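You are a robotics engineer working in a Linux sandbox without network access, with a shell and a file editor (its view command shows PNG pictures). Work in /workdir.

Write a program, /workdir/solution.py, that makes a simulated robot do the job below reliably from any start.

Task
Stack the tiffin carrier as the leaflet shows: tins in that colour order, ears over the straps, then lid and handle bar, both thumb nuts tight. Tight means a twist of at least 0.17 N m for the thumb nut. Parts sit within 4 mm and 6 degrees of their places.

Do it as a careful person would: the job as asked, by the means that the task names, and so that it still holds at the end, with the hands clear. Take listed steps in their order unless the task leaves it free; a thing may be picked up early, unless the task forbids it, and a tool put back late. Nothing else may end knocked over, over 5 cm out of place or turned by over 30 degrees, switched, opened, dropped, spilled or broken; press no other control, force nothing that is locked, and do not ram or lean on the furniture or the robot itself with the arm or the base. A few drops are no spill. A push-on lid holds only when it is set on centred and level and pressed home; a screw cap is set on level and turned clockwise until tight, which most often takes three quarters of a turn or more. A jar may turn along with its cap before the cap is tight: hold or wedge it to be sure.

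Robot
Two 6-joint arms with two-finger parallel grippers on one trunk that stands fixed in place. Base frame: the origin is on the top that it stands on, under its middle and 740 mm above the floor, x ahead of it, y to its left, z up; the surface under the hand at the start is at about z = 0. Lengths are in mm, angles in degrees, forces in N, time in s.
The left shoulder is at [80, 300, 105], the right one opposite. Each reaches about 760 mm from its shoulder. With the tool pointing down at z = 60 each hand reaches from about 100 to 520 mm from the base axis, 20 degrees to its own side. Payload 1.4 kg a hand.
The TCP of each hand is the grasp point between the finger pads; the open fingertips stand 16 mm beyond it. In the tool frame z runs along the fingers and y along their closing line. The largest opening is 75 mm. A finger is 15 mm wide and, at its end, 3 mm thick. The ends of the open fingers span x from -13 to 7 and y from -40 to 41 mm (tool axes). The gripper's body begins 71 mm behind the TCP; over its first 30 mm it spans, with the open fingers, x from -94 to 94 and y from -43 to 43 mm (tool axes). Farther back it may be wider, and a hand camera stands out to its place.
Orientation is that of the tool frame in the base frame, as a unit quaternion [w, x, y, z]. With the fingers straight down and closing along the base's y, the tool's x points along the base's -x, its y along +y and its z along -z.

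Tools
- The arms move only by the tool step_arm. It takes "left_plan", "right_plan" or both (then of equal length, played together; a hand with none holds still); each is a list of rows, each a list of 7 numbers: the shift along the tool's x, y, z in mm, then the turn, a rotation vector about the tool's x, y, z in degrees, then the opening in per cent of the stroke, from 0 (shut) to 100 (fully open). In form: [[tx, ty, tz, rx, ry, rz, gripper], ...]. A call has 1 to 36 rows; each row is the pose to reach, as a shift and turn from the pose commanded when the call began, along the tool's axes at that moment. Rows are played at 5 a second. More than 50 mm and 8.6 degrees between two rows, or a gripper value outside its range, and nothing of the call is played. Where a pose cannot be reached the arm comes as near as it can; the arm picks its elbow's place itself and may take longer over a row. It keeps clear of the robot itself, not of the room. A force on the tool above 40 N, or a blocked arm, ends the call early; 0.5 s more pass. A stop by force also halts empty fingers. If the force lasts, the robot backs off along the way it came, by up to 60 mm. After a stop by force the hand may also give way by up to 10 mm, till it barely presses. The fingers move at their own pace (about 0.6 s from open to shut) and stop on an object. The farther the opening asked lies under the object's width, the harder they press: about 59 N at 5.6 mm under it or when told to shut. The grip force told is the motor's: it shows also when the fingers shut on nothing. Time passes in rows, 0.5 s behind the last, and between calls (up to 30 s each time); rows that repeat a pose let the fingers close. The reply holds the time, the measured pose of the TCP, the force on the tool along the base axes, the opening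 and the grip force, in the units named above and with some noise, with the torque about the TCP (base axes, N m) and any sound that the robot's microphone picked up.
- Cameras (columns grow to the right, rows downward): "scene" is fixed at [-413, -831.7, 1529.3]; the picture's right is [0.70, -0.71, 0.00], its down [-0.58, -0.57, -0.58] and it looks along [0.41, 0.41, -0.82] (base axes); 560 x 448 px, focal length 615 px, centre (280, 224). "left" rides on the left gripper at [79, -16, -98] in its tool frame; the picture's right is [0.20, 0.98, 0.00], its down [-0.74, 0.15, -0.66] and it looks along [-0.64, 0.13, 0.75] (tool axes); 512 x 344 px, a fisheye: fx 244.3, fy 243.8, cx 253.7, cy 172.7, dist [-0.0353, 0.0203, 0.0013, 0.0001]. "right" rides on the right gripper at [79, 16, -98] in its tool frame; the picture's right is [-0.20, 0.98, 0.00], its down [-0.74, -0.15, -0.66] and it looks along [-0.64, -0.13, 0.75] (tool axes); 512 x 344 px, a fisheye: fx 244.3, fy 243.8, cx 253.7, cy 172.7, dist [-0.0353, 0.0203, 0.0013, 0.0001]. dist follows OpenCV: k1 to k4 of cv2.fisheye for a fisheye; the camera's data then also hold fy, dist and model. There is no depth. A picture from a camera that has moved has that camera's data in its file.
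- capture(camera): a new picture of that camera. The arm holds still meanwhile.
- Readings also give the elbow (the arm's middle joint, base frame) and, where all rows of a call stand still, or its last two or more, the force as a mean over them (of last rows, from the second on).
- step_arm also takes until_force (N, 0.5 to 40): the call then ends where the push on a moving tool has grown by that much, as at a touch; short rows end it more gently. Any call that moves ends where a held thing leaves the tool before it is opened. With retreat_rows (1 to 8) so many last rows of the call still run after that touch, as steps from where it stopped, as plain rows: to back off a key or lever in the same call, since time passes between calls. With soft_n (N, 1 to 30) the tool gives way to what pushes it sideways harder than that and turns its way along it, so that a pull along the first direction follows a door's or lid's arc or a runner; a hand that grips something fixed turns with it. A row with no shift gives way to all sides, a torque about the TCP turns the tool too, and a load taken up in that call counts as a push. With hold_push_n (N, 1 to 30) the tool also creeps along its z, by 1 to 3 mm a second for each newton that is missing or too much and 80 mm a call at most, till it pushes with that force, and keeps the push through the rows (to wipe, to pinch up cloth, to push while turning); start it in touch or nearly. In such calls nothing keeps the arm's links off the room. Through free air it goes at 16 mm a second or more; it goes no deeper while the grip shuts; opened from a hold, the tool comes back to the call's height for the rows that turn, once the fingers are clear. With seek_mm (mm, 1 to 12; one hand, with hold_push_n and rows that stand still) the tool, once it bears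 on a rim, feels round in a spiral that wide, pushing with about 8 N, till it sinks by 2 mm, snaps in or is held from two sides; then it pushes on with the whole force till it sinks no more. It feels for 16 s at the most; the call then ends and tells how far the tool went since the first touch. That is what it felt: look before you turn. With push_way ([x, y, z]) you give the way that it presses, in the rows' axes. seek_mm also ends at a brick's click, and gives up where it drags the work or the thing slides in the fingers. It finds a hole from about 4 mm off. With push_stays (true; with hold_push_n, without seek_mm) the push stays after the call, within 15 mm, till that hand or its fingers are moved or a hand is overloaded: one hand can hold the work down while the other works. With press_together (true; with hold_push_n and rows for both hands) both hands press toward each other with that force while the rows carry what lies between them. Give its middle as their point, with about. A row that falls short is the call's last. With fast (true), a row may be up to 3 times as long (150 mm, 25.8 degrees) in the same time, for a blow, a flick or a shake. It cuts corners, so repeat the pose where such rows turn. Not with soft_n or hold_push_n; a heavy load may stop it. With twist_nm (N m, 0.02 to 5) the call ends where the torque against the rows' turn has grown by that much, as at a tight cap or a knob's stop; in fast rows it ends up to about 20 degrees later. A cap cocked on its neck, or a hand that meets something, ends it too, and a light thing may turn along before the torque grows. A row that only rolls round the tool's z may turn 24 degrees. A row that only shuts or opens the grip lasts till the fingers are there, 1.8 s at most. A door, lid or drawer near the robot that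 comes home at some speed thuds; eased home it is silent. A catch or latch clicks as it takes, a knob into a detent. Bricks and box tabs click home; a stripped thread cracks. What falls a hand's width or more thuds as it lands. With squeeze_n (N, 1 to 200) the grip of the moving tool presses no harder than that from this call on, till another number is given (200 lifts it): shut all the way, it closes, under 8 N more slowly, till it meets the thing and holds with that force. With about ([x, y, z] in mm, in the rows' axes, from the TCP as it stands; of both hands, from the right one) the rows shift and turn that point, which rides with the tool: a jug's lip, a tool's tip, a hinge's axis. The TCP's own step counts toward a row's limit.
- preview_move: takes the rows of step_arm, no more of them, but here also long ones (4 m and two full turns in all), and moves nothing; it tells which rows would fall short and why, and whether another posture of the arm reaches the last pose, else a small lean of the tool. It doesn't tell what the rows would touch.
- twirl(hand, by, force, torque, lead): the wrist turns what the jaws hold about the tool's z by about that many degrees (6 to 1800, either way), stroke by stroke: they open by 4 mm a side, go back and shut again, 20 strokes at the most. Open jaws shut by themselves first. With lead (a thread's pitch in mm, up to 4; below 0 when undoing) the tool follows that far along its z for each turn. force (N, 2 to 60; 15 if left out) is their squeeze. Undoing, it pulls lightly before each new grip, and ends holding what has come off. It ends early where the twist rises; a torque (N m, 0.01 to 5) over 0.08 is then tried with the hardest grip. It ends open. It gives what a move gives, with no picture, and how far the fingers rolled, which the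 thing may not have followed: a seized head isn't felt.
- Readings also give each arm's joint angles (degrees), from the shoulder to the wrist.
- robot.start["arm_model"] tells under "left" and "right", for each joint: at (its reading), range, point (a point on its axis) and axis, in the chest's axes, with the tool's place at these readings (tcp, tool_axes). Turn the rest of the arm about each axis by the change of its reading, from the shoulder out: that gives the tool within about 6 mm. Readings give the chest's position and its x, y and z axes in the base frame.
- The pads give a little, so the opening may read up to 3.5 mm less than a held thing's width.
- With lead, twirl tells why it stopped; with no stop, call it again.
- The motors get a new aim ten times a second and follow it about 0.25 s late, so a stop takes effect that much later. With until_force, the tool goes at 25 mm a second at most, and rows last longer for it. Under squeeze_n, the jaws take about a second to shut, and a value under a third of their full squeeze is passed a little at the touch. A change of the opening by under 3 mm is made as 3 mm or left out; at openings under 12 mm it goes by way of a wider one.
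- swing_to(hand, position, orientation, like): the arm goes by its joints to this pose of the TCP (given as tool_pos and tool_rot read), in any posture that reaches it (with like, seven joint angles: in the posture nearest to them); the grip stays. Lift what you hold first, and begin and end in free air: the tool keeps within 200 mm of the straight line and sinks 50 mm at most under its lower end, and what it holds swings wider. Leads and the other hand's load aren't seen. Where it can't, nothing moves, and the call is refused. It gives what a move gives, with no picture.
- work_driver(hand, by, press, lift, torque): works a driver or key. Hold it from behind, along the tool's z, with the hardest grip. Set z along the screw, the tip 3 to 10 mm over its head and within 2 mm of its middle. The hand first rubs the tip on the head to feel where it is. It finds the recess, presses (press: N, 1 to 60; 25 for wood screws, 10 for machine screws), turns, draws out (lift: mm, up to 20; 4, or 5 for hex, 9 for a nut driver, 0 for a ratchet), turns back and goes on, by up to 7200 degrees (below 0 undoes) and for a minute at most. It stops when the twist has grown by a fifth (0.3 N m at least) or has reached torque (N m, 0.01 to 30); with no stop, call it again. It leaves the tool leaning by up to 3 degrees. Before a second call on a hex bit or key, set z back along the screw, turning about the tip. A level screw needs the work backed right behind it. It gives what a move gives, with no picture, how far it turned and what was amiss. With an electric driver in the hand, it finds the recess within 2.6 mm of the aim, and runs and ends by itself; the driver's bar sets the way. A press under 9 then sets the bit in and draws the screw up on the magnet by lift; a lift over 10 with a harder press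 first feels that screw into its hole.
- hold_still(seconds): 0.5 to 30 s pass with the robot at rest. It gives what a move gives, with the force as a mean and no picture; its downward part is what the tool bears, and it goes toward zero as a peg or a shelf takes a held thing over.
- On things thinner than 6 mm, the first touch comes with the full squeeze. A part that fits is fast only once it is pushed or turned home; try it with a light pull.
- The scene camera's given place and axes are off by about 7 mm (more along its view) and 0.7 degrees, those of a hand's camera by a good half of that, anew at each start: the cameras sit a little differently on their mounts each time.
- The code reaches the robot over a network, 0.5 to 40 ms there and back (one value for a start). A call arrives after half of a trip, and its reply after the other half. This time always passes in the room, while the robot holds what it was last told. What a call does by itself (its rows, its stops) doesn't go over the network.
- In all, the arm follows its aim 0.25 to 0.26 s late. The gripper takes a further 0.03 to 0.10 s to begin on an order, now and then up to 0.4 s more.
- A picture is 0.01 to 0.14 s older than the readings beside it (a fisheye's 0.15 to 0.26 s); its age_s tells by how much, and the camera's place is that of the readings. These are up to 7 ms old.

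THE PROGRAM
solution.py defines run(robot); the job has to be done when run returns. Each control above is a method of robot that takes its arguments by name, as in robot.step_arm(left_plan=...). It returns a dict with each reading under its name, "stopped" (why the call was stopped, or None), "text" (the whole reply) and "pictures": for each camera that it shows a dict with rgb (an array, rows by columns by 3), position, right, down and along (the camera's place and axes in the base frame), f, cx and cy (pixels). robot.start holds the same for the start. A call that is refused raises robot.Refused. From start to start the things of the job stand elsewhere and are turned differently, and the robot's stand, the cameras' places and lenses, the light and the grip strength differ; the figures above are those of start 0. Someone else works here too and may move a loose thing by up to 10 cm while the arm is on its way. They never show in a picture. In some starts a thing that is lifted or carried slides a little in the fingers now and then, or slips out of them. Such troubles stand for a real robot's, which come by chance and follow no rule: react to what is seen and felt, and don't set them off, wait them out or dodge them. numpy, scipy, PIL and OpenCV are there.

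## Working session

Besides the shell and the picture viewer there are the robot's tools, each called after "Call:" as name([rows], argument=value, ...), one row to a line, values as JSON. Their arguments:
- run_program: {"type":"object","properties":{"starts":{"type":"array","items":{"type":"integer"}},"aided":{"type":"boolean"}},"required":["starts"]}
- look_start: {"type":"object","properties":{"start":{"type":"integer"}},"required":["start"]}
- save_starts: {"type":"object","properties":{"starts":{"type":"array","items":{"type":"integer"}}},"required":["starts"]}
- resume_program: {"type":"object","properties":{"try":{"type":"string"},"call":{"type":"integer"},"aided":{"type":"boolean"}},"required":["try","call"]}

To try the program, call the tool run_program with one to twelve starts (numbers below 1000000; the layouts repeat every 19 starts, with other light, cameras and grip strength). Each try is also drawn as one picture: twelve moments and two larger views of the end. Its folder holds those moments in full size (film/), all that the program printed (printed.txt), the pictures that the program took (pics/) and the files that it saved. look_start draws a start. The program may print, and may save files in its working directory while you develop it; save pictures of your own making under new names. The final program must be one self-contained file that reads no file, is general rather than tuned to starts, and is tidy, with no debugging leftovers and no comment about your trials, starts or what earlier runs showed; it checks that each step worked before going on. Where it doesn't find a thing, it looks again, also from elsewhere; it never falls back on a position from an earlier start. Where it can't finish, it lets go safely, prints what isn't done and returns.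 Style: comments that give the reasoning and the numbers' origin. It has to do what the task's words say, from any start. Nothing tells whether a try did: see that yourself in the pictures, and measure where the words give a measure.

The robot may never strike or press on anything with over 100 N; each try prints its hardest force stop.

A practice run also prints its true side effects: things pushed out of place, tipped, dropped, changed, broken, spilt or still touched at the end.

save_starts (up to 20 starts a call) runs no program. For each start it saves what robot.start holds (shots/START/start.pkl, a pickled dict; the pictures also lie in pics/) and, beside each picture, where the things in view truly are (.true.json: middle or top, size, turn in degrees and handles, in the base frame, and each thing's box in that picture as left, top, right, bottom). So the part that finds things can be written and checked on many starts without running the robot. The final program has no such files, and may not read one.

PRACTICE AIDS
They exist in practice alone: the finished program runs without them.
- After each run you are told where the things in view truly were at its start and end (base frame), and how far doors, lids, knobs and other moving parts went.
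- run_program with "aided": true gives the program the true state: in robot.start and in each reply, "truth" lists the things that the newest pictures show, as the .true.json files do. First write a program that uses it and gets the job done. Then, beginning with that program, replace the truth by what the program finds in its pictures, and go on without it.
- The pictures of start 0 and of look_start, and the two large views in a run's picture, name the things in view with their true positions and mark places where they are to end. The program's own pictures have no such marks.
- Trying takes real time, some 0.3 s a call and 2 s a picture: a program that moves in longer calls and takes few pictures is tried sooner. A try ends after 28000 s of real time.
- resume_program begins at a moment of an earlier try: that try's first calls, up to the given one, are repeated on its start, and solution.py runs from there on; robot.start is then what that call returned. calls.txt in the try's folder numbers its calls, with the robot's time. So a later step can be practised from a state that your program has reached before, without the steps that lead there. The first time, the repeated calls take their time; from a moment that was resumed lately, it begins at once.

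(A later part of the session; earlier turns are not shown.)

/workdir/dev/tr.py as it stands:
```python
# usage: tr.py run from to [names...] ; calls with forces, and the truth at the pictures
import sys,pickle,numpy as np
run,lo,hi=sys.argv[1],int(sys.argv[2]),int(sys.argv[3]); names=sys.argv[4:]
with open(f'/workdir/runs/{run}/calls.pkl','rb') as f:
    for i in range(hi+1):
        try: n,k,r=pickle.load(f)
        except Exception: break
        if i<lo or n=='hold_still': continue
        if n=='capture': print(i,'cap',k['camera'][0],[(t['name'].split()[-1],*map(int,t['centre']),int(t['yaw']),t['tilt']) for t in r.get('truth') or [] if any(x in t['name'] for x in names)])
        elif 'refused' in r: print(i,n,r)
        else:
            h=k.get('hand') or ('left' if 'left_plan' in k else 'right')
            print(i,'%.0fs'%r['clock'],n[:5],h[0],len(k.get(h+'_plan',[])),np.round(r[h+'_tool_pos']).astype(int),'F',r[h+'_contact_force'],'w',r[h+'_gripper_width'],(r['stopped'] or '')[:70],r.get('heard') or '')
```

Call:
run_program(starts=[38,42,44,48,49,51,56,45,46,41,54,50], aided=true)

```text
start 38: the program ran to its end; ended at 1371 s after 982 calls; force stops 0; side effects: none; picture: runs/028_start38/film.png
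truly, at the start (base frame, mm): tiffin carrier frame middle [351.0, -191.0, 86.0], turned -84.0 degrees; tiffin tin middle [432.0, -391.0, 31.0], turned 103.0 degrees; tiffin tin middle [236.0, 26.0, 31.0], turned -97.0 degrees; tiffin tin middle [385.0, 7.0, 31.0], turned -97.0 degrees; tiffin lid middle [256.0, -385.0, 22.0], turned 64.0 degrees; handle bar middle [456.0, 129.0, 30.0], turned 162.0 degrees; thumb nut middle [330.0, 177.0, 15.0], turned 58.0 degrees; thumb nut middle [472.0, 192.0, 15.0], turned -29.0 degrees; parts board middle [344.0, -402.0, 4.0], turned -87.0 degrees; tiffin carrier leaflet middle [622.0, -220.0, 133.0], turned -90.0 degrees; parts board middle [318.0, 76.0, 4.0], turned -97.0 degrees; ribbon spool middle [667.0, 435.0, 15.0], turned 90.0 degrees; face towel middle [451.0, -608.0, 24.0], its own corners [[440.0, -542.0, 18.0], [481.0, -619.0, 3.0], [481.0, -547.0, 22.0], [351.0, -703.0, 4.0]], 24% lying open
truly, at the end (base frame, mm): tiffin carrier frame middle [355.0, -187.0, 86.0], turned -96.0 degrees; tiffin tin middle [355.0, -186.0, 31.0], turned -96.0 degrees; tiffin tin middle [355.0, -187.0, 72.0], turned -96.0 degrees; tiffin tin middle [355.0, -186.0, 113.0], turned -96.0 degrees; tiffin lid middle [357.0, -186.0, 143.0], turned 100.0 degrees; handle bar middle [355.0, -186.0, 179.0], turned 84.0 degrees; thumb nut middle [362.0, -118.0, 170.0], turned -63.0 degrees; thumb nut middle [348.0, -255.0, 170.0], turned -57.0 degrees; parts board middle [344.0, -402.0, 4.0], turned -87.0 degrees; face towel middle [451.0, -608.0, 24.0], its own corners [[440.0, -542.0, 18.0], [481.0, -619.0, 3.0], [481.0, -547.0, 22.0], [351.0, -703.0, 4.0]], 24% lying open; parts board middle [318.0, 76.0, 4.0], turned -97.0 degrees
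left: []

start 42: the program ran to its end; ended at 1309 s after 876 calls; force stops 0; side effects: none; picture: runs/028_start42/film.png
truly, at the start (base frame, mm): tiffin carrier frame middle [308.0, -139.0, 86.0], turned -14.0 degrees; tiffin tin middle [431.0, -347.0, 31.0], turned -96.0 degrees; tiffin tin middle [242.0, 62.0, 31.0], turned -91.0 degrees; tiffin tin middle [392.0, 60.0, 31.0], turned -91.0 degrees; tiffin lid middle [251.0, -359.0, 22.0], turned -41.0 degrees; handle bar middle [405.0, 250.0, 30.0], turned 84.0 degrees; thumb nut middle [317.0, 275.0, 12.0], turned -174.0 degrees; thumb nut middle [327.0, 199.0, 15.0], turned 72.0 degrees; parts board middle [357.0, -340.0, 4.0], turned -96.0 degrees; parts board middle [317.0, 121.0, 4.0], turned -91.0 degrees; tiffin carrier leaflet middle [634.0, -167.0, 133.0], turned -91.0 degrees; face towel middle [451.0, -558.0, 24.0], its own corners [[440.0, -492.0, 18.0], [481.0, -569.0, 3.0], [481.0, -497.0, 22.0], [351.0, -653.0, 4.0]], 24% lying open; ribbon spool middle [667.0, 485.0, 15.0], turned 90.0 degrees
truly, at the end (base frame, mm): tiffin carrier frame middle [306.0, -138.0, 86.0], turned -17.0 degrees; tiffin tin middle [307.0, -137.0, 31.0], turned -17.0 degrees; tiffin tin middle [307.0, -138.0, 72.0], turned 164.0 degrees; tiffin tin middle [307.0, -138.0, 113.0], turned 163.0 degrees; tiffin lid middle [305.0, -138.0, 143.0], turned 17.0 degrees; handle bar middle [307.0, -137.0, 179.0], turned 163.0 degrees; thumb nut middle [241.0, -118.0, 170.0], turned -79.0 degrees; thumb nut middle [372.0, -157.0, 170.0], turned -106.0 degrees; parts board middle [357.0, -340.0, 4.0], turned -96.0 degrees; face towel middle [451.0, -558.0, 24.0], its own corners [[440.0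, -492.0, 18.0], [481.0, -569.0, 3.0], [481.0, -497.0, 22.0], [351.0, -653.0, 4.0]], 24% lying open; parts board middle [317.0, 121.0, 4.0], turned -91.0 degrees; gift napkin middle [461.0, -728.0, 18.0], its own corners [[406.0, -804.0, 25.0], [506.0, -769.0, 2.0], [506.0, -770.0, 20.0], [362.0, -724.0, 5.0]], 22% lying open
left: []

start 44: the program ran to its end; ended at 1362 s after 1000 calls; force stops 0; side effects: none; picture: runs/028_start44/film.png
truly, at the start (base frame, mm): tiffin carrier frame middle [295.0, -204.0, 86.0], turned -80.0 degrees; tiffin tin middle [393.0, -406.0, 31.0], turned -90.0 degrees; tiffin tin middle [232.0, 3.0, 31.0], turned -88.0 degrees; tiffin tin middle [377.0, -9.0, 31.0], turned 88.0 degrees; tiffin lid middle [187.0, -431.0, 22.0], turned 56.0 degrees; handle bar middle [267.0, 122.0, 30.0], turned 4.0 degrees; thumb nut middle [409.0, 179.0, 15.0], turned -96.0 degrees; thumb nut middle [308.0, 214.0, 11.0], turned -64.0 degrees; parts board middle [318.0, -407.0, 4.0], turned -90.0 degrees; tiffin carrier leaflet middle [577.0, -195.0, 133.0], turned -90.0 degrees; parts board middle [304.0, 66.0, 4.0], turned -88.0 degrees; ribbon spool middle [617.0, 435.0, 15.0], turned 90.0 degrees; face towel middle [401.0, -608.0, 24.0], its own corners [[390.0, -542.0, 18.0], [431.0, -619.0, 3.0], [431.0, -547.0, 22.0], [301.0, -703.0, 4.0]], 24% lying open
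truly, at the end (base frame, mm): tiffin carrier frame middle [293.0, -207.0, 86.0], turned -87.0 degrees; tiffin tin middle [293.0, -207.0, 31.0], turned -86.0 degrees; tiffin tin middle [293.0, -208.0, 72.0], turned -86.0 degrees; tiffin tin middle [293.0, -208.0, 113.0], turned 94.0 degrees; tiffin lid middle [292.0, -207.0, 143.0], turned 100.0 degrees; handle bar middle [293.0, -207.0, 179.0], turned -87.0 degrees; thumb nut middle [297.0, -275.0, 170.0], turned -117.0 degrees; thumb nut middle [289.0, -138.0, 170.0], turned 94.0 degrees; parts board middle [318.0, -407.0, 4.0], turned -90.0 degrees; face towel middle [401.0, -608.0, 24.0], its own corners [[390.0, -542.0, 18.0], [431.0, -619.0, 3.0], [431.0, -547.0, 22.0], [301.0, -703.0, 4.0]], 24% lying open; ribbon spool middle [617.0, 435.0, 15.0], turned 90.0 degrees; parts board middle [304.0, 66.0, 4.0], turned -88.0 degrees; gift napkin middle [411.0, -778.0, 18.0], its own corners [[356.0, -854.0, 25.0], [456.0, -819.0, 2.0], [456.0, -820.0, 20.0], [312.0, -774.0, 5.0]], 22% lying open
Setback: the right arm stopped (stopped in row 5 (right hand): the held thing left the tool; the commanded pose is now the measured one).
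Setback: the right arm stopped (stopped in row 6 (right hand): the held thing left the tool; the commanded pose is now the measured one).
left: []

start 48: the program ran to its end; ended at 1506 s after 1080 calls; force stops 0; side effects: none; picture: runs/028_start48/film.png
truly, at the start (base frame, mm): tiffin carrier frame middle [382.0, -47.0, 86.0], turned 27.0 degrees; tiffin tin middle [426.0, -251.0, 31.0], turned -91.0 degrees; tiffin tin middle [236.0, 154.0, 31.0], turned 26.0 degrees; tiffin tin middle [427.0, 150.0, 31.0], turned -90.0 degrees; tiffin lid middle [249.0, -242.0, 22.0], turned 179.0 degrees; handle bar middle [352.0, 265.0, 30.0], turned 0.0 degrees; thumb nut middle [307.0, 322.0, 15.0], turned 90.0 degrees; thumb nut middle [486.0, 317.0, 15.0], turned -117.0 degrees; parts board middle [351.0, -249.0, 4.0], turned -91.0 degrees; parts board middle [352.0, 210.0, 4.0], turned -90.0 degrees; face towel middle [451.0, -458.0, 24.0], its own corners [[440.0, -392.0, 18.0], [481.0, -469.0, 3.0], [481.0, -397.0, 22.0], [351.0, -553.0, 4.0]], 24% lying open; tiffin carrier leaflet middle [631.0, -64.0, 133.0], turned -88.0 degrees; gift napkin middle [461.0, -628.0, 18.0], its own corners [[406.0, -704.0, 25.0], [506.0, -669.0, 2.0], [506.0, -670.0, 20.0], [362.0, -624.0, 5.0]], 22% lying open; ribbon spool middle [667.0, 585.0, 15.0], turned 90.0 degrees
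truly, at the end (base frame, mm): tiffin carrier frame middle [380.0, -47.0, 86.0], turned 18.0 degrees; tiffin tin middle [381.0, -46.0, 31.0], turned -162.0 degrees; tiffin tin middle [379.0, -47.0, 72.0], turned 18.0 degrees; tiffin tin middle [379.0, -47.0, 113.0], turned -162.0 degrees; tiffin lid middle [378.0, -46.0, 143.0], turned -149.0 degrees; handle bar middle [379.0, -46.0, 179.0], turned 18.0 degrees; thumb nut middle [315.0, -68.0, 170.0], turned -30.0 degrees; thumb nut middle [445.0, -26.0, 170.0], turned 95.0 degrees; face towel middle [451.0, -458.0, 24.0], its own corners [[440.0, -392.0, 18.0], [481.0, -469.0, 3.0], [481.0, -397.0, 22.0], [351.0, -553.0, 4.0]], 24% lying open; parts board middle [352.0, 210.0, 4.0], turned -90.0 degrees; parts board middle [351.0, -249.0, 4.0], turned -91.0 degrees; gift napkin middle [461.0, -628.0, 18.0], its own corners [[406.0, -704.0, 25.0], [506.0, -669.0, 2.0], [506.0, -670.0, 20.0], [362.0, -624.0, 5.0]], 22% lying open
Setback: the frame isn't where it was.
Setback: the frame isn't where it was.
left: []

start 49: the program ran to its end; ended at 1644 s after 1169 calls; force stops 0; side effects: none; picture: runs/028_start49/film.png
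truly, at the start (base frame, mm): tiffin carrier frame middle [359.0, -141.0, 86.0], turned 111.0 degrees; tiffin tin middle [386.0, -350.0, 31.0], turned -88.0 degrees; tiffin tin middle [227.0, 50.0, 31.0], turned -90.0 degrees; tiffin tin middle [377.0, 50.0, 31.0], turned -90.0 degrees; tiffin lid middle [223.0, -345.0, 22.0], turned -170.0 degrees; handle bar middle [302.0, 165.0, 30.0], turned 0.0 degrees; thumb nut middle [283.0, 259.0, 9.0], turned -89.0 degrees; thumb nut middle [278.0, 215.0, 15.0], turned -148.0 degrees; parts board middle [311.0, -353.0, 4.0], turned -88.0 degrees; parts board middle [302.0, 110.0, 4.0], turned -90.0 degrees; tiffin carrier leaflet middle [582.0, -120.0, 133.0], turned -89.0 degrees; face towel middle [401.0, -558.0, 24.0], its own corners [[390.0, -492.0, 18.0], [431.0, -569.0, 3.0], [431.0, -497.0, 22.0], [301.0, -653.0, 4.0]], 24% lying open; gift napkin middle [411.0, -728.0, 18.0], its own corners [[356.0, -804.0, 25.0], [456.0, -769.0, 2.0], [456.0, -770.0, 20.0], [312.0, -724.0, 5.0]], 22% lying open
truly, at the end (base frame, mm): tiffin carrier frame middle [430.0, -116.0, 86.0], turned 21.0 degrees; tiffin tin middle [431.0, -117.0, 31.0], turned -159.0 degrees; tiffin tin middle [430.0, -117.0, 72.0], turned -159.0 degrees; tiffin tin middle [430.0, -117.0, 113.0], turned -159.0 degrees; tiffin lid middle [431.0, -117.0, 143.0], turned -176.0 degrees; handle bar middle [430.0, -117.0, 179.0], turned -159.0 degrees; thumb nut middle [494.0, -92.0, 170.0], turned 66.0 degrees; thumb nut middle [366.0, -141.0, 170.0], turned 62.0 degrees; face towel middle [401.0, -558.0, 24.0], its own corners [[390.0, -492.0, 18.0], [431.0, -569.0, 3.0], [431.0, -497.0, 22.0], [301.0, -653.0, 4.0]], 24% lying open; parts board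 middle [311.0, -353.0, 4.0], turned -88.0 degrees; parts board middle [302.0, 110.0, 4.0], turned -90.0 degrees; gift napkin middle [411.0, -728.0, 18.0], its own corners [[356.0, -804.0, 25.0], [456.0, -769.0, 2.0], [456.0, -770.0, 20.0], [312.0, -724.0, 5.0]], 22% lying open; ribbon spool middle [617.0, 485.0, 15.0], turned 90.0 degrees
Setback: the right arm stopped (stopped in row 19 (left hand): the arm was blocked (hand on something outside); the commanded pose is now the measured one).
Setback: the thumb nut doesn't get tight.
Setback: the thumb nut doesn't get tight.
Setback: the thumb nut doesn't get tight.
left: []

start 51: the program ran to its end; ended at 1302 s after 874 calls; force stops 0; side effects: none; picture: runs/028_start51/film.png
truly, at the start (base frame, mm): tiffin carrier frame middle [318.0, -148.0, 86.0], turned 22.0 degrees; tiffin tin middle [391.0, -351.0, 31.0], turned -89.0 degrees; tiffin tin middle [175.0, 76.0, 31.0], turned 173.0 degrees; tiffin tin middle [355.0, 64.0, 31.0], turned -95.0 degrees; tiffin lid middle [194.0, -352.0, 22.0], turned -168.0 degrees; handle bar middle [290.0, 185.0, 30.0], turned -5.0 degrees; thumb nut middle [335.0, 223.0, 15.0], turned 131.0 degrees; thumb nut middle [398.0, 274.0, 12.0], turned 180.0 degrees; parts board middle [316.0, -352.0, 4.0], turned -89.0 degrees; tiffin carrier leaflet middle [583.0, -166.0, 133.0], turned -89.0 degrees; parts board middle [285.0, 131.0, 4.0], turned -95.0 degrees; face towel middle [401.0, -558.0, 24.0], its own corners [[390.0, -492.0, 18.0], [431.0, -569.0, 3.0], [431.0, -497.0, 22.0], [301.0, -653.0, 4.0]], 24% lying open; ribbon spool middle [617.0, 485.0, 15.0], turned 90.0 degrees; gift napkin middle [411.0, -728.0, 18.0], its own corners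 [[356.0, -804.0, 25.0], [456.0, -769.0, 2.0], [456.0, -770.0, 20.0], [312.0, -724.0, 5.0]], 22% lying open
truly, at the end (base frame, mm): tiffin carrier frame middle [315.0, -149.0, 86.0], turned 17.0 degrees; tiffin tin middle [316.0, -149.0, 31.0], turned 17.0 degrees; tiffin tin middle [315.0, -149.0, 72.0], turned -163.0 degrees; tiffin tin middle [314.0, -148.0, 113.0], turned -163.0 degrees; tiffin lid middle [314.0, -148.0, 143.0], turned -123.0 degrees; handle bar middle [316.0, -149.0, 179.0], turned 17.0 degrees; thumb nut middle [250.0, -169.0, 170.0], turned -136.0 degrees; face towel middle [401.0, -558.0, 24.0], its own corners [[390.0, -492.0, 18.0], [431.0, -569.0, 3.0], [431.0, -497.0, 22.0], [301.0, -653.0, 4.0]], 24% lying open; parts board middle [316.0, -352.0, 4.0], turned -89.0 degrees; parts board middle [285.0, 131.0, 4.0], turned -95.0 degrees; gift napkin middle [411.0, -728.0, 18.0], its own corners [[356.0, -804.0, 25.0], [456.0, -769.0, 2.0], [456.0, -770.0, 20.0], [312.0, -724.0, 5.0]], 22% lying open
Setback: the handle bar doesn't sit right.
left: []

start 56: the program ran to its end; ended at 162 s after 95 calls; force stops 0; side effects: none; picture: runs/028_start56/film.png
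truly, at the start (base frame, mm): tiffin carrier frame middle [274.0, -149.0, 86.0], turned 103.0 degrees; tiffin tin middle [377.0, -345.0, 31.0], turned -90.0 degrees; tiffin tin middle [189.0, 66.0, 31.0], turned -95.0 degrees; tiffin tin middle [357.0, 37.0, 31.0], turned 86.0 degrees; tiffin lid middle [213.0, -390.0, 22.0], turned 38.0 degrees; handle bar middle [274.0, 174.0, 30.0], turned -5.0 degrees; thumb nut middle [370.0, 235.0, 15.0], turned -79.0 degrees; thumb nut middle [259.0, 268.0, 11.0], turned -165.0 degrees; parts board middle [302.0, -345.0, 4.0], turned -90.0 degrees; tiffin carrier leaflet middle [577.0, -145.0, 133.0], turned -90.0 degrees; parts board middle [269.0, 119.0, 4.0], turned -95.0 degrees; face towel middle [401.0, -558.0, 24.0], its own corners [[390.0, -492.0, 18.0], [431.0, -569.0, 3.0], [431.0, -497.0, 22.0], [301.0, -653.0, 4.0]], 24% lying open; ribbon spool middle [617.0, 485.0, 15.0], turned 90.0 degrees; gift napkin middle [411.0, -728.0, 18.0], its own corners [[356.0, -804.0, 25.0], [456.0, -769.0, 2.0], [456.0, -770.0, 20.0], [312.0, -724.0, 5.0]], 22% lying open
truly, at the end (base frame, mm): tiffin carrier frame middle [277.0, -148.0, 86.0], turned 102.0 degrees; tiffin tin middle [255.0, -161.0, 31.0], turned -80.0 degrees; tiffin tin middle [189.0, 66.0, 31.0], turned -95.0 degrees; tiffin tin middle [357.0, 37.0, 31.0], turned 86.0 degrees; tiffin lid middle [213.0, -390.0, 22.0], turned 38.0 degrees; handle bar middle [274.0, 174.0, 30.0], turned -5.0 degrees; thumb nut middle [370.0, 235.0, 15.0], turned -79.0 degrees; thumb nut middle [259.0, 268.0, 11.0], turned -165.0 degrees; face towel middle [401.0, -558.0, 24.0], its own corners [[390.0, -492.0, 18.0], [431.0, -569.0, 3.0], [431.0, -497.0, 22.0], [301.0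, -653.0, 4.0]], 24% lying open; parts board middle [302.0, -345.0, 4.0], turned -90.0 degrees; parts board middle [269.0, 119.0, 4.0], turned -95.0 degrees; gift napkin middle [411.0, -728.0, 18.0], its own corners [[356.0, -804.0, 25.0], [456.0, -769.0, 2.0], [456.0, -770.0, 20.0], [312.0, -724.0, 5.0]], 22% lying open; ribbon spool middle [617.0, 485.0, 15.0], turned 90.0 degrees
Setback: the right arm stopped (stopped in row 10 (right hand): the held thing left the tool; the commanded pose is now the measured one).
Setback: the frame is nowhere to be seen.
Setback: the frame is nowhere to be seen.
Setback: the frame is nowhere to be seen.
Setback: the frame is nowhere to be seen.
Setback: the frame is nowhere to be seen.
Setback: the frame is nowhere to be seen.
Setback: the frame is nowhere to be seen.
Setback: the frame is nowhere to be seen.
Setback: the frame is nowhere to be seen.
Setback: the frame is nowhere to be seen.
Setback: the frame is nowhere to be seen.
Setback: the frame is nowhere to be seen.
Setback: the frame is nowhere to be seen.
left: ['stack the first tin']

start 45: the program ran to its end; ended at 1300 s after 878 calls; force stops 0; side effects: none; picture: runs/028_start45/film.png
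truly, at the start (base frame, mm): tiffin carrier frame middle [413.0, -200.0, 86.0], turned 6.0 degrees; tiffin tin middle [400.0, -440.0, 31.0], turned 14.0 degrees; tiffin tin middle [253.0, 5.0, 31.0], turned -93.0 degrees; tiffin tin middle [403.0, -3.0, 31.0], turned -93.0 degrees; tiffin lid middle [223.0, -422.0, 22.0], turned 21.0 degrees; handle bar middle [335.0, 116.0, 30.0], turned -3.0 degrees; thumb nut middle [468.0, 201.0, 11.0], turned -140.0 degrees; thumb nut middle [489.0, 115.0, 10.0], turned -88.0 degrees; parts board middle [336.0, -385.0, 4.0], turned -85.0 degrees; tiffin carrier leaflet middle [619.0, -196.0, 133.0], turned -88.0 degrees; parts board middle [331.0, 61.0, 4.0], turned -93.0 degrees; ribbon spool middle [667.0, 435.0, 15.0], turned 90.0 degrees; face towel middle [451.0, -608.0, 24.0], its own corners [[440.0, -542.0, 18.0], [481.0, -619.0, 3.0], [481.0, -547.0, 22.0], [351.0, -703.0, 4.0]], 24% lying open
truly, at the end (base frame, mm): tiffin carrier frame middle [409.0, -198.0, 86.0], turned -5.0 degrees; tiffin tin middle [409.0, -199.0, 31.0], turned -5.0 degrees; tiffin tin middle [409.0, -198.0, 72.0], turned 175.0 degrees; tiffin tin middle [408.0, -198.0, 113.0], turned 175.0 degrees; tiffin lid middle [410.0, -199.0, 143.0], turned 23.0 degrees; handle bar middle [409.0, -198.0, 179.0], turned -5.0 degrees; thumb nut middle [477.0, -204.0, 170.0], turned -23.0 degrees; thumb nut middle [340.0, -192.0, 170.0], turned 149.0 degrees; parts board middle [336.0, -385.0, 4.0], turned -85.0 degrees; face towel middle [451.0, -608.0, 24.0], its own corners [[440.0, -542.0, 18.0], [481.0, -619.0, 3.0], [481.0, -547.0, 22.0], [351.0, -703.0, 4.0]], 24% lying open; parts board middle [331.0, 61.0, 4.0], turned -93.0 degrees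; ribbon spool middle [667.0, 435.0, 15.0], turned 90.0 degrees
left: []

start 46: the program ran to its end; ended at 1284 s after 894 calls; force stops 0; side effects: none; picture: runs/028_start46/film.png
truly, at the start (base frame, mm): tiffin carrier frame middle [339.0, -55.0, 86.0], turned 7.0 degrees; tiffin tin middle [431.0, -259.0, 31.0], turned 84.0 degrees; tiffin tin middle [271.0, 158.0, 31.0], turned -94.0 degrees; tiffin tin middle [420.0, 148.0, 31.0], turned -94.0 degrees; tiffin lid middle [265.0, -263.0, 22.0], turned -85.0 degrees; handle bar middle [343.0, 291.0, 30.0], turned -165.0 degrees; thumb nut middle [474.0, 293.0, 15.0], turned -139.0 degrees; thumb nut middle [387.0, 359.0, 10.0], turned 24.0 degrees; parts board middle [340.0, -257.0, 4.0], turned -85.0 degrees; parts board middle [350.0, 213.0, 4.0], turned -94.0 degrees; face towel middle [451.0, -458.0, 24.0], its own corners [[440.0, -392.0, 18.0], [481.0, -469.0, 3.0], [481.0, -397.0, 22.0], [351.0, -553.0, 4.0]], 24% lying open; tiffin carrier leaflet middle [623.0, -82.0, 133.0], turned -91.0 degrees; gift napkin middle [461.0, -628.0, 18.0], its own corners [[406.0, -704.0, 25.0], [506.0, -669.0, 2.0], [506.0, -670.0, 20.0], [362.0, -624.0, 5.0]], 22% lying open; ribbon spool middle [667.0, 585.0, 15.0], turned 90.0 degrees
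truly, at the end (base frame, mm): tiffin carrier frame middle [336.0, -54.0, 86.0], turned 4.0 degrees; tiffin tin middle [337.0, -53.0, 31.0], turned -176.0 degrees; tiffin tin middle [337.0, -53.0, 72.0], turned -176.0 degrees; tiffin tin middle [336.0, -54.0, 113.0], turned -176.0 degrees; tiffin lid middle [336.0, -53.0, 143.0], turned -98.0 degrees; handle bar middle [337.0, -55.0, 179.0], turned -176.0 degrees; thumb nut middle [405.0, -49.0, 170.0], turned 133.0 degrees; thumb nut middle [268.0, -59.0, 170.0], turned -171.0 degrees; face towel middle [451.0, -458.0, 24.0], its own corners [[440.0, -392.0, 18.0], [481.0, -469.0, 3.0], [481.0, -397.0, 22.0], [351.0, -553.0, 4.0]], 24% lying open; parts board middle [350.0, 213.0, 4.0], turned -94.0 degrees; parts board middle [340.0, -257.0, 4.0], turned -85.0 degrees; gift napkin middle [461.0, -628.0, 18.0], its own corners [[406.0, -704.0, 25.0], [506.0, -669.0, 2.0], [506.0, -670.0, 20.0], [362.0, -624.0, 5.0]], 22% lying open
left: []

start 41: the program ran to its end; ended at 1334 s after 917 calls; force stops 0; side effects: none; picture: runs/028_start41/film.png
truly, at the start (base frame, mm): tiffin carrier frame middle [404.0, -134.0, 86.0], turned -159.0 degrees; tiffin tin middle [410.0, -384.0, 31.0], turned 92.0 degrees; tiffin tin middle [251.0, 63.0, 31.0], turned -180.0 degrees; tiffin tin middle [411.0, 49.0, 31.0], turned -91.0 degrees; tiffin lid middle [232.0, -312.0, 22.0], turned 95.0 degrees; handle bar middle [339.0, 166.0, 30.0], turned -1.0 degrees; thumb nut middle [364.0, 258.0, 11.0], turned -27.0 degrees; thumb nut middle [430.0, 207.0, 15.0], turned -3.0 degrees; parts board middle [346.0, -338.0, 4.0], turned -90.0 degrees; parts board middle [338.0, 111.0, 4.0], turned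 -91.0 degrees; face towel middle [451.0, -558.0, 24.0], its own corners [[440.0, -492.0, 18.0], [481.0, -569.0, 3.0], [481.0, -497.0, 22.0], [351.0, -653.0, 4.0]], 24% lying open; tiffin carrier leaflet middle [626.0, -95.0, 133.0], turned -90.0 degrees
truly, at the end (base frame, mm): tiffin carrier frame middle [403.0, -132.0, 86.0], turned -167.0 degrees; tiffin tin middle [404.0, -132.0, 31.0], turned -167.0 degrees; tiffin tin middle [404.0, -132.0, 72.0], turned -168.0 degrees; tiffin tin middle [404.0, -133.0, 113.0], turned -167.0 degrees; tiffin lid middle [403.0, -132.0, 143.0], turned 143.0 degrees; handle bar middle [404.0, -132.0, 179.0], turned 13.0 degrees; thumb nut middle [337.0, -147.0, 170.0], turned 97.0 degrees; thumb nut middle [470.0, -117.0, 170.0], turned -157.0 degrees; parts board middle [346.0, -338.0, 4.0], turned -90.0 degrees; face towel middle [451.0, -558.0, 24.0], its own corners [[440.0, -492.0, 18.0], [481.0, -569.0, 3.0], [481.0, -497.0, 22.0], [351.0, -653.0, 4.0]], 24% lying open; parts board middle [338.0, 111.0, 4.0], turned -91.0 degrees; gift napkin middle [461.0, -728.0, 18.0], its own corners [[406.0, -804.0, 25.0], [506.0, -769.0, 2.0], [506.0, -770.0, 20.0], [362.0, -724.0, 5.0]], 22% lying open
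left: []

start 54: the program ran to its end; ended at 1222 s after 882 calls; force stops 0; side effects: none; picture: runs/028_start54/film.png
truly, at the start (base frame, mm): tiffin carrier frame middle [297.0, -145.0, 86.0], turned 34.0 degrees; tiffin tin middle [420.0, -362.0, 31.0], turned -93.0 degrees; tiffin tin middle [256.0, 69.0, 31.0], turned 3.0 degrees; tiffin tin middle [428.0, 52.0, 31.0], turned -90.0 degrees; tiffin lid middle [225.0, -376.0, 22.0], turned 25.0 degrees; handle bar middle [353.0, 168.0, 30.0], turned 0.0 degrees; thumb nut middle [309.0, 225.0, 15.0], turned 90.0 degrees; thumb nut middle [473.0, 209.0, 15.0], turned 85.0 degrees; parts board middle [345.0, -359.0, 4.0], turned -93.0 degrees; parts board middle [353.0, 113.0, 4.0], turned -90.0 degrees; tiffin carrier leaflet middle [624.0, -155.0, 133.0], turned -93.0 degrees; face towel middle [451.0, -558.0, 24.0], its own corners [[440.0, -492.0, 18.0], [481.0, -569.0, 3.0], [481.0, -497.0, 22.0], [351.0, -653.0, 4.0]], 24% lying open
truly, at the end (base frame, mm): tiffin carrier frame middle [303.0, -143.0, 86.0], turned 18.0 degrees; tiffin tin middle [303.0, -143.0, 31.0], turned 18.0 degrees; tiffin tin middle [304.0, -144.0, 72.0], turned 18.0 degrees; tiffin tin middle [303.0, -144.0, 113.0], turned -162.0 degrees; tiffin lid middle [302.0, -144.0, 143.0], turned 104.0 degrees; handle bar middle [304.0, -144.0, 179.0], turned 18.0 degrees; thumb nut middle [368.0, -123.0, 170.0], turned -13.0 degrees; thumb nut middle [237.0, -164.0, 170.0], turned 9.0 degrees; parts board middle [345.0, -359.0, 4.0], turned -93.0 degrees; face towel middle [451.0, -558.0, 24.0], its own corners [[440.0, -492.0, 18.0], [481.0, -569.0, 3.0], [481.0, -497.0, 22.0], [351.0, -653.0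, 4.0]], 24% lying open; parts board middle [353.0, 113.0, 4.0], turned -90.0 degrees; gift napkin middle [461.0, -728.0, 18.0], its own corners [[406.0, -804.0, 25.0], [506.0, -769.0, 2.0], [506.0, -770.0, 20.0], [362.0, -724.0, 5.0]], 22% lying open
left: []

start 50: the program ran to its end; ended at 1342 s after 897 calls; force stops 0; side effects: none; picture: runs/028_start50/film.png
truly, at the start (base frame, mm): tiffin carrier frame middle [368.0, -53.0, 86.0], turned -1.0 degrees; tiffin tin middle [427.0, -239.0, 31.0], turned -88.0 degrees; tiffin tin middle [273.0, 132.0, 31.0], turned -94.0 degrees; tiffin tin middle [423.0, 122.0, 31.0], turned -94.0 degrees; tiffin lid middle [252.0, -284.0, 22.0], turned 175.0 degrees; handle bar middle [492.0, 291.0, 30.0], turned 130.0 degrees; thumb nut middle [317.0, 284.0, 15.0], turned -173.0 degrees; thumb nut middle [368.0, 323.0, 15.0], turned -149.0 degrees; parts board middle [352.0, -241.0, 4.0], turned -88.0 degrees; parts board middle [352.0, 187.0, 4.0], turned -94.0 degrees; face towel middle [451.0, -458.0, 24.0], its own corners [[440.0, -392.0, 18.0], [481.0, -469.0, 3.0], [481.0, -397.0, 22.0], [351.0, -553.0, 4.0]], 24% lying open; tiffin carrier leaflet middle [623.0, -24.0, 133.0], turned -89.0 degrees; gift napkin middle [461.0, -628.0, 18.0], its own corners [[406.0, -704.0, 25.0], [506.0, -669.0, 2.0], [506.0, -670.0, 20.0], [362.0, -624.0, 5.0]], 22% lying open; ribbon spool middle [677.0, -595.0, 15.0], turned 90.0 degrees
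truly, at the end (base frame, mm): tiffin carrier frame middle [362.0, -57.0, 86.0], turned -12.0 degrees; tiffin tin middle [363.0, -57.0, 31.0], turned -12.0 degrees; tiffin tin middle [362.0, -57.0, 72.0], turned 168.0 degrees; tiffin tin middle [362.0, -58.0, 113.0], turned 168.0 degrees; tiffin lid middle [361.0, -58.0, 143.0], turned -144.0 degrees; handle bar middle [361.0, -56.0, 179.0], turned 168.0 degrees; thumb nut middle [295.0, -43.0, 170.0], turned 41.0 degrees; thumb nut middle [429.0, -71.0, 170.0], turned 147.0 degrees; face towel middle [451.0, -458.0, 24.0], its own corners [[440.0, -392.0, 18.0], [481.0, -469.0, 3.0], [481.0, -397.0, 22.0], [351.0, -553.0, 4.0]], 24% lying open; parts board middle [352.0, 187.0, 4.0], turned -94.0 degrees; gift napkin middle [461.0, -628.0, 18.0], its own corners [[406.0, -704.0, 25.0], [506.0, -669.0, 2.0], [506.0, -670.0, 20.0], [362.0, -624.0, 5.0]], 22% lying open; parts board middle [352.0, -241.0, 4.0], turned -88.0 degrees
Setback: there is no clear way for the right arm.
Setback: there is no clear way for the right arm.
left: []
```

```bash
cd /workdir && export OMP_NUM_THREADS=1; sed -n '1,60p' runs/028_start56/dev.txt | cut -c1-200 | uniq | head -70; python3 dev/tr.py 028_start56 30 95 tin frame | cut -c1-220
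```

```text
8 12s look r 2.0 tin0:0.91/139/3 | 
11 18s look r 1.0 tin0:0.88/151/3 lid3:0.95/76/1 | 
14 27s look r 2.0 lid3:0.92/60/1 tin0:0.81/157/1 | 
17 34s look r 1.4 lid3:1.00/21/2 tin1:0.86/138/0 tin2:0.98/137/0 fra4:0.66/218/6 bar6:0.96/55/0 | 
20 39s look r 1.4 tin1:0.93/43/3 tin2:1.00/31/1 tin0:0.79/94/3 lea5:0.98/40/0 | fra4:0.31/180/-1
24 47s look l 0.3 tin2:1.00/56/3 tin1:0.92/165/8 | 
27 51s look l 0.6 tin1:1.00/81/2 bar6:1.00/36/3 lea5:1.00/22/1 nut7:1.00/65/0 | 
30 55s look l 0.7 tin2:0.96/133/6 tin1:0.96/129/1 bar6:0.96/69/2 fra4:0.69/138/10 lea5:1.00/45/0 nut8:0.88/70/0 | 
30 55s CHECKPOINT 1
34 64s look r 0.2 tin1:0.92/153/4 lea5:0.88/47/1 bar6:0.96/26/3 | 
34 64s order [0.81 0.99 0.99]
34 64s CHECKPOINT 2
34 64s order [0.81 0.99 0.99]
34 64s best r 197 room 11.9 margin 16.7 cost 1.6 [ 31.00 -24.00  18.00 -19.00  27.00  38.00]
34 64s best r 213 room 14.5 margin 13.6 cost 1.6 [ 29.00 -23.00  17.00 -16.00  29.00  44.00]
37 69s look r 0.5 tin0:0.93/160/10 tin1:0.72/87/3 tin2:0.74/143/7 fra4:0.65/190/10 lea5:0.96/44/3 | 
38 71s settle 0 [ 1.30 -0.17  1.35  0.01 -0.24  0.35]
39 72s closed tin 3.6 57.9 [-0.57 -0.14 -0.91 -0.17  0.11 -0.20]
42 75s look r 0.2 tin0:0.96/110/7 tin1:0.66/115/2 tin2:0.73/141/4 fra4:0.72/195/6 | 
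42 75s in hand [ 3.30 -0.31  0.68 -0.61 -0.12  3.35] [0.74 0.82 1.17 0.25 0.25 0.81] sag [-0.02 -0.02 -0.07 -0.02  0.02  0.02]
45 79s look r 0.5 tin0:0.93/110/0 tin2:0.89/159/2 fra4:0.79/98/0 bar6:0.95/35/2 | 
45 79s   REL tin err [-0.16  0.48  0.18] -0.14 true [ -3.52   6.97 206.00] 0.00 tilt 4 0
57 88s settle 11 [-4.35 -3.78 -1.08  0.92 -0.93 -0.74]
59 89s look r 0.3 tin0:0.92/110/0 tin2:0.88/159/1 tin1:1.00/36/0 fra4:0.77/79/0 bar6:0.91/42/2 | 
59 89s   REL tin err [-0.61  0.63  0.59] 0.16 true [ -1.57   6.52 215.00] 0.00 tilt 6 0
60 92s NOTE step_arm {'stopped': 'stopped in row 10 (right hand): the held thing left the tool; the commanded pose is now the measured one', 'stopped in row 10 (right hand)': 'the held thing left the 
60 92s SETBACK the right arm stopped (stopped in row 10 (right hand): the held thing left the tool; the commanded pose is now the measured one) ['stack_tin', 'mate', 'glide', 'follow', 'lead']
66 98s look r 0.9 tin2:0.91/161/4 lea5:1.00/19/5 bar6:0.92/35/2 | tin0:0.18/143/-1 fra4:0.20/56/-1
70 104s look r 0.9 tin2:0.88/94/1 tin1:0.75/128/3 lea5:1.00/50/1 tin0:0.91/159/0 | fra4:0.23/192/-1
70 104s NO VANTAGE right [ 281.71 -149.25   19.90] 0
70 104s SETBACK the frame is nowhere to be seen ['recover', 'find_frame']
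72 108s NO VANTAGE right [ 281.71 -149.25   19.90] 0
72 108s SETBACK the frame is nowhere to be seen ['recover', 'find_frame']
74 113s NO VANTAGE right [ 281.71 -149.25   19.90] 0
74 113s SETBACK the frame is nowhere to be seen ['recover', 'find_frame']
76 117s NO VANTAGE right [ 281.71 -149.25   19.90] 0
30 cap l [('frame', 274, -149, 86, 103, 0), ('tin', 377, -345, 31, -90, 0), ('tin', 189, 66, 31, -95, 0), ('tin', 357, 37, 31, 86, 0)]
31 59s step_ l 11 [320 373 301] F [-0.1, -2.5, -2.3] w 75.0  
32 63s step_ r 14 [ 444 -206  142] F [-2.2, -0.7, 0.7] w 75.0  
34 cap r [('frame', 274, -149, 86, 103, 0), ('tin', 377, -345, 31, -90, 0), ('tin', 189, 66, 31, -95, 0), ('tin', 357, 37, 31, 86, 0)]
35 68s step_ r 7 [ 323 -317   97] F [2.5, -0.4, -0.9] w 23.1  
37 cap r [('frame', 274, -149, 86, 103, 0), ('tin', 377, -345, 31, -90, 0), ('tin', 189, 66, 31, -95, 0), ('tin', 357, 37, 31, 86, 0)]
38 71s step_ r 6 [ 324 -319   53] F [-0.8, 0.6, 1.0] w 23.1  
39 72s step_ r 2 [ 324 -320   52] F [-0.7, 2.0, 0.7] w 3.6  
40 74s step_ r 6 [ 320 -318   94] F [0.3, -0.7, -2.9] w 3.6  
42 cap r [('frame', 274, -149, 86, 103, 0), ('tin', 373, -340, 71, -86, 1), ('tin', 189, 66, 31, -95, 0), ('tin', 357, 37, 31, 86, 0)]
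43 78s step_ r 11 [ 211 -152  219] F [1.4, -1.8, 0.5] w 3.6  
45 cap r [('frame', 274, -149, 86, 103, 0), ('tin', 268, -154, 206, -77, 4), ('tin', 189, 66, 31, -95, 0), ('tin', 357, 37, 31, 86, 0)]
46 80s step_ r 2 [ 210 -152  223] F [0.8, -1.3, -2.8] w 3.6  
47 81s step_ r 1 [ 210 -152  224] F [0.1, -1.0, -3.0] w 3.6  
48 82s step_ r 1 [ 210 -151  224] F [-0.3, -1.4, -3.2] w 3.6  
49 82s step_ r 1 [ 211 -152  224] F [-1.2, 1.1, -3.2] w 3.6  
50 83s step_ r 1 [ 210 -151  225] F [0.7, -0.7, -2.7] w 3.6  
51 84s step_ r 1 [ 210 -151  224] F [0.8, -0.5, -2.3] w 3.6  
52 85s step_ r 1 [ 210 -151  224] F [0.1, -0.1, -3.7] w 3.6  
53 85s step_ r 1 [ 211 -152  224] F [-0.5, 1.5, -1.9] w 3.6  
54 86s step_ r 1 [ 210 -151  224] F [0.0, -0.7, -2.0] w 3.6  
55 87s step_ r 1 [ 211 -151  225] F [-1.1, -0.2, -2.4] w 3.6  
56 88s step_ r 1 [ 210 -151  225] F [0.9, -1.2, -2.9] w 3.6  
57 88s step_ r 1 [ 211 -151  225] F [0.4, 0.1, -1.9] w 3.6  
59 cap r [('frame', 274, -149, 86, 103, 0), ('tin', 268, -152, 215, -77, 6), ('tin', 189, 66, 31, -95, 0), ('tin', 357, 37, 31, 86, 0)]
60 92s step_ r 10 [ 215 -149  190] F [0.4, 0.1, 2.0] w 0.0 stopped in row 10 (right hand): the held thing left the tool; the comm 
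62 95s step_ r 2 [ 215 -149  190] F [0.2, -0.8, -0.2] w 17.1  
63 96s swing r 0 [ 215 -149  190] F [-0.2, 0.1, -0.6] w 17.1  
64 97s step_ r 5 [ 215 -149  224] F [-0.9, -0.6, -2.2] w 17.1  
66 cap r [('frame', 277, -148, 86, 102, 0), ('tin', 255, -161, 31, -80, 0), ('tin', 189, 66, 31, -95, 0), ('tin', 357, 37, 31, 86, 0)]
68 102s step_ r 5 [ 229 -228  191] F [0.1, 1.2, 0.7] w 75.0  
70 cap r [('frame', 277, -148, 86, 102, 0), ('tin', 255, -161, 31, -80, 0), ('tin', 189, 66, 31, -95, 0), ('tin', 357, 37, 31, 86, 0)]
83 137s step_ r 17 [ 264 -466  290] F [-0.7, 1.7, -3.3] w 75.0  
```

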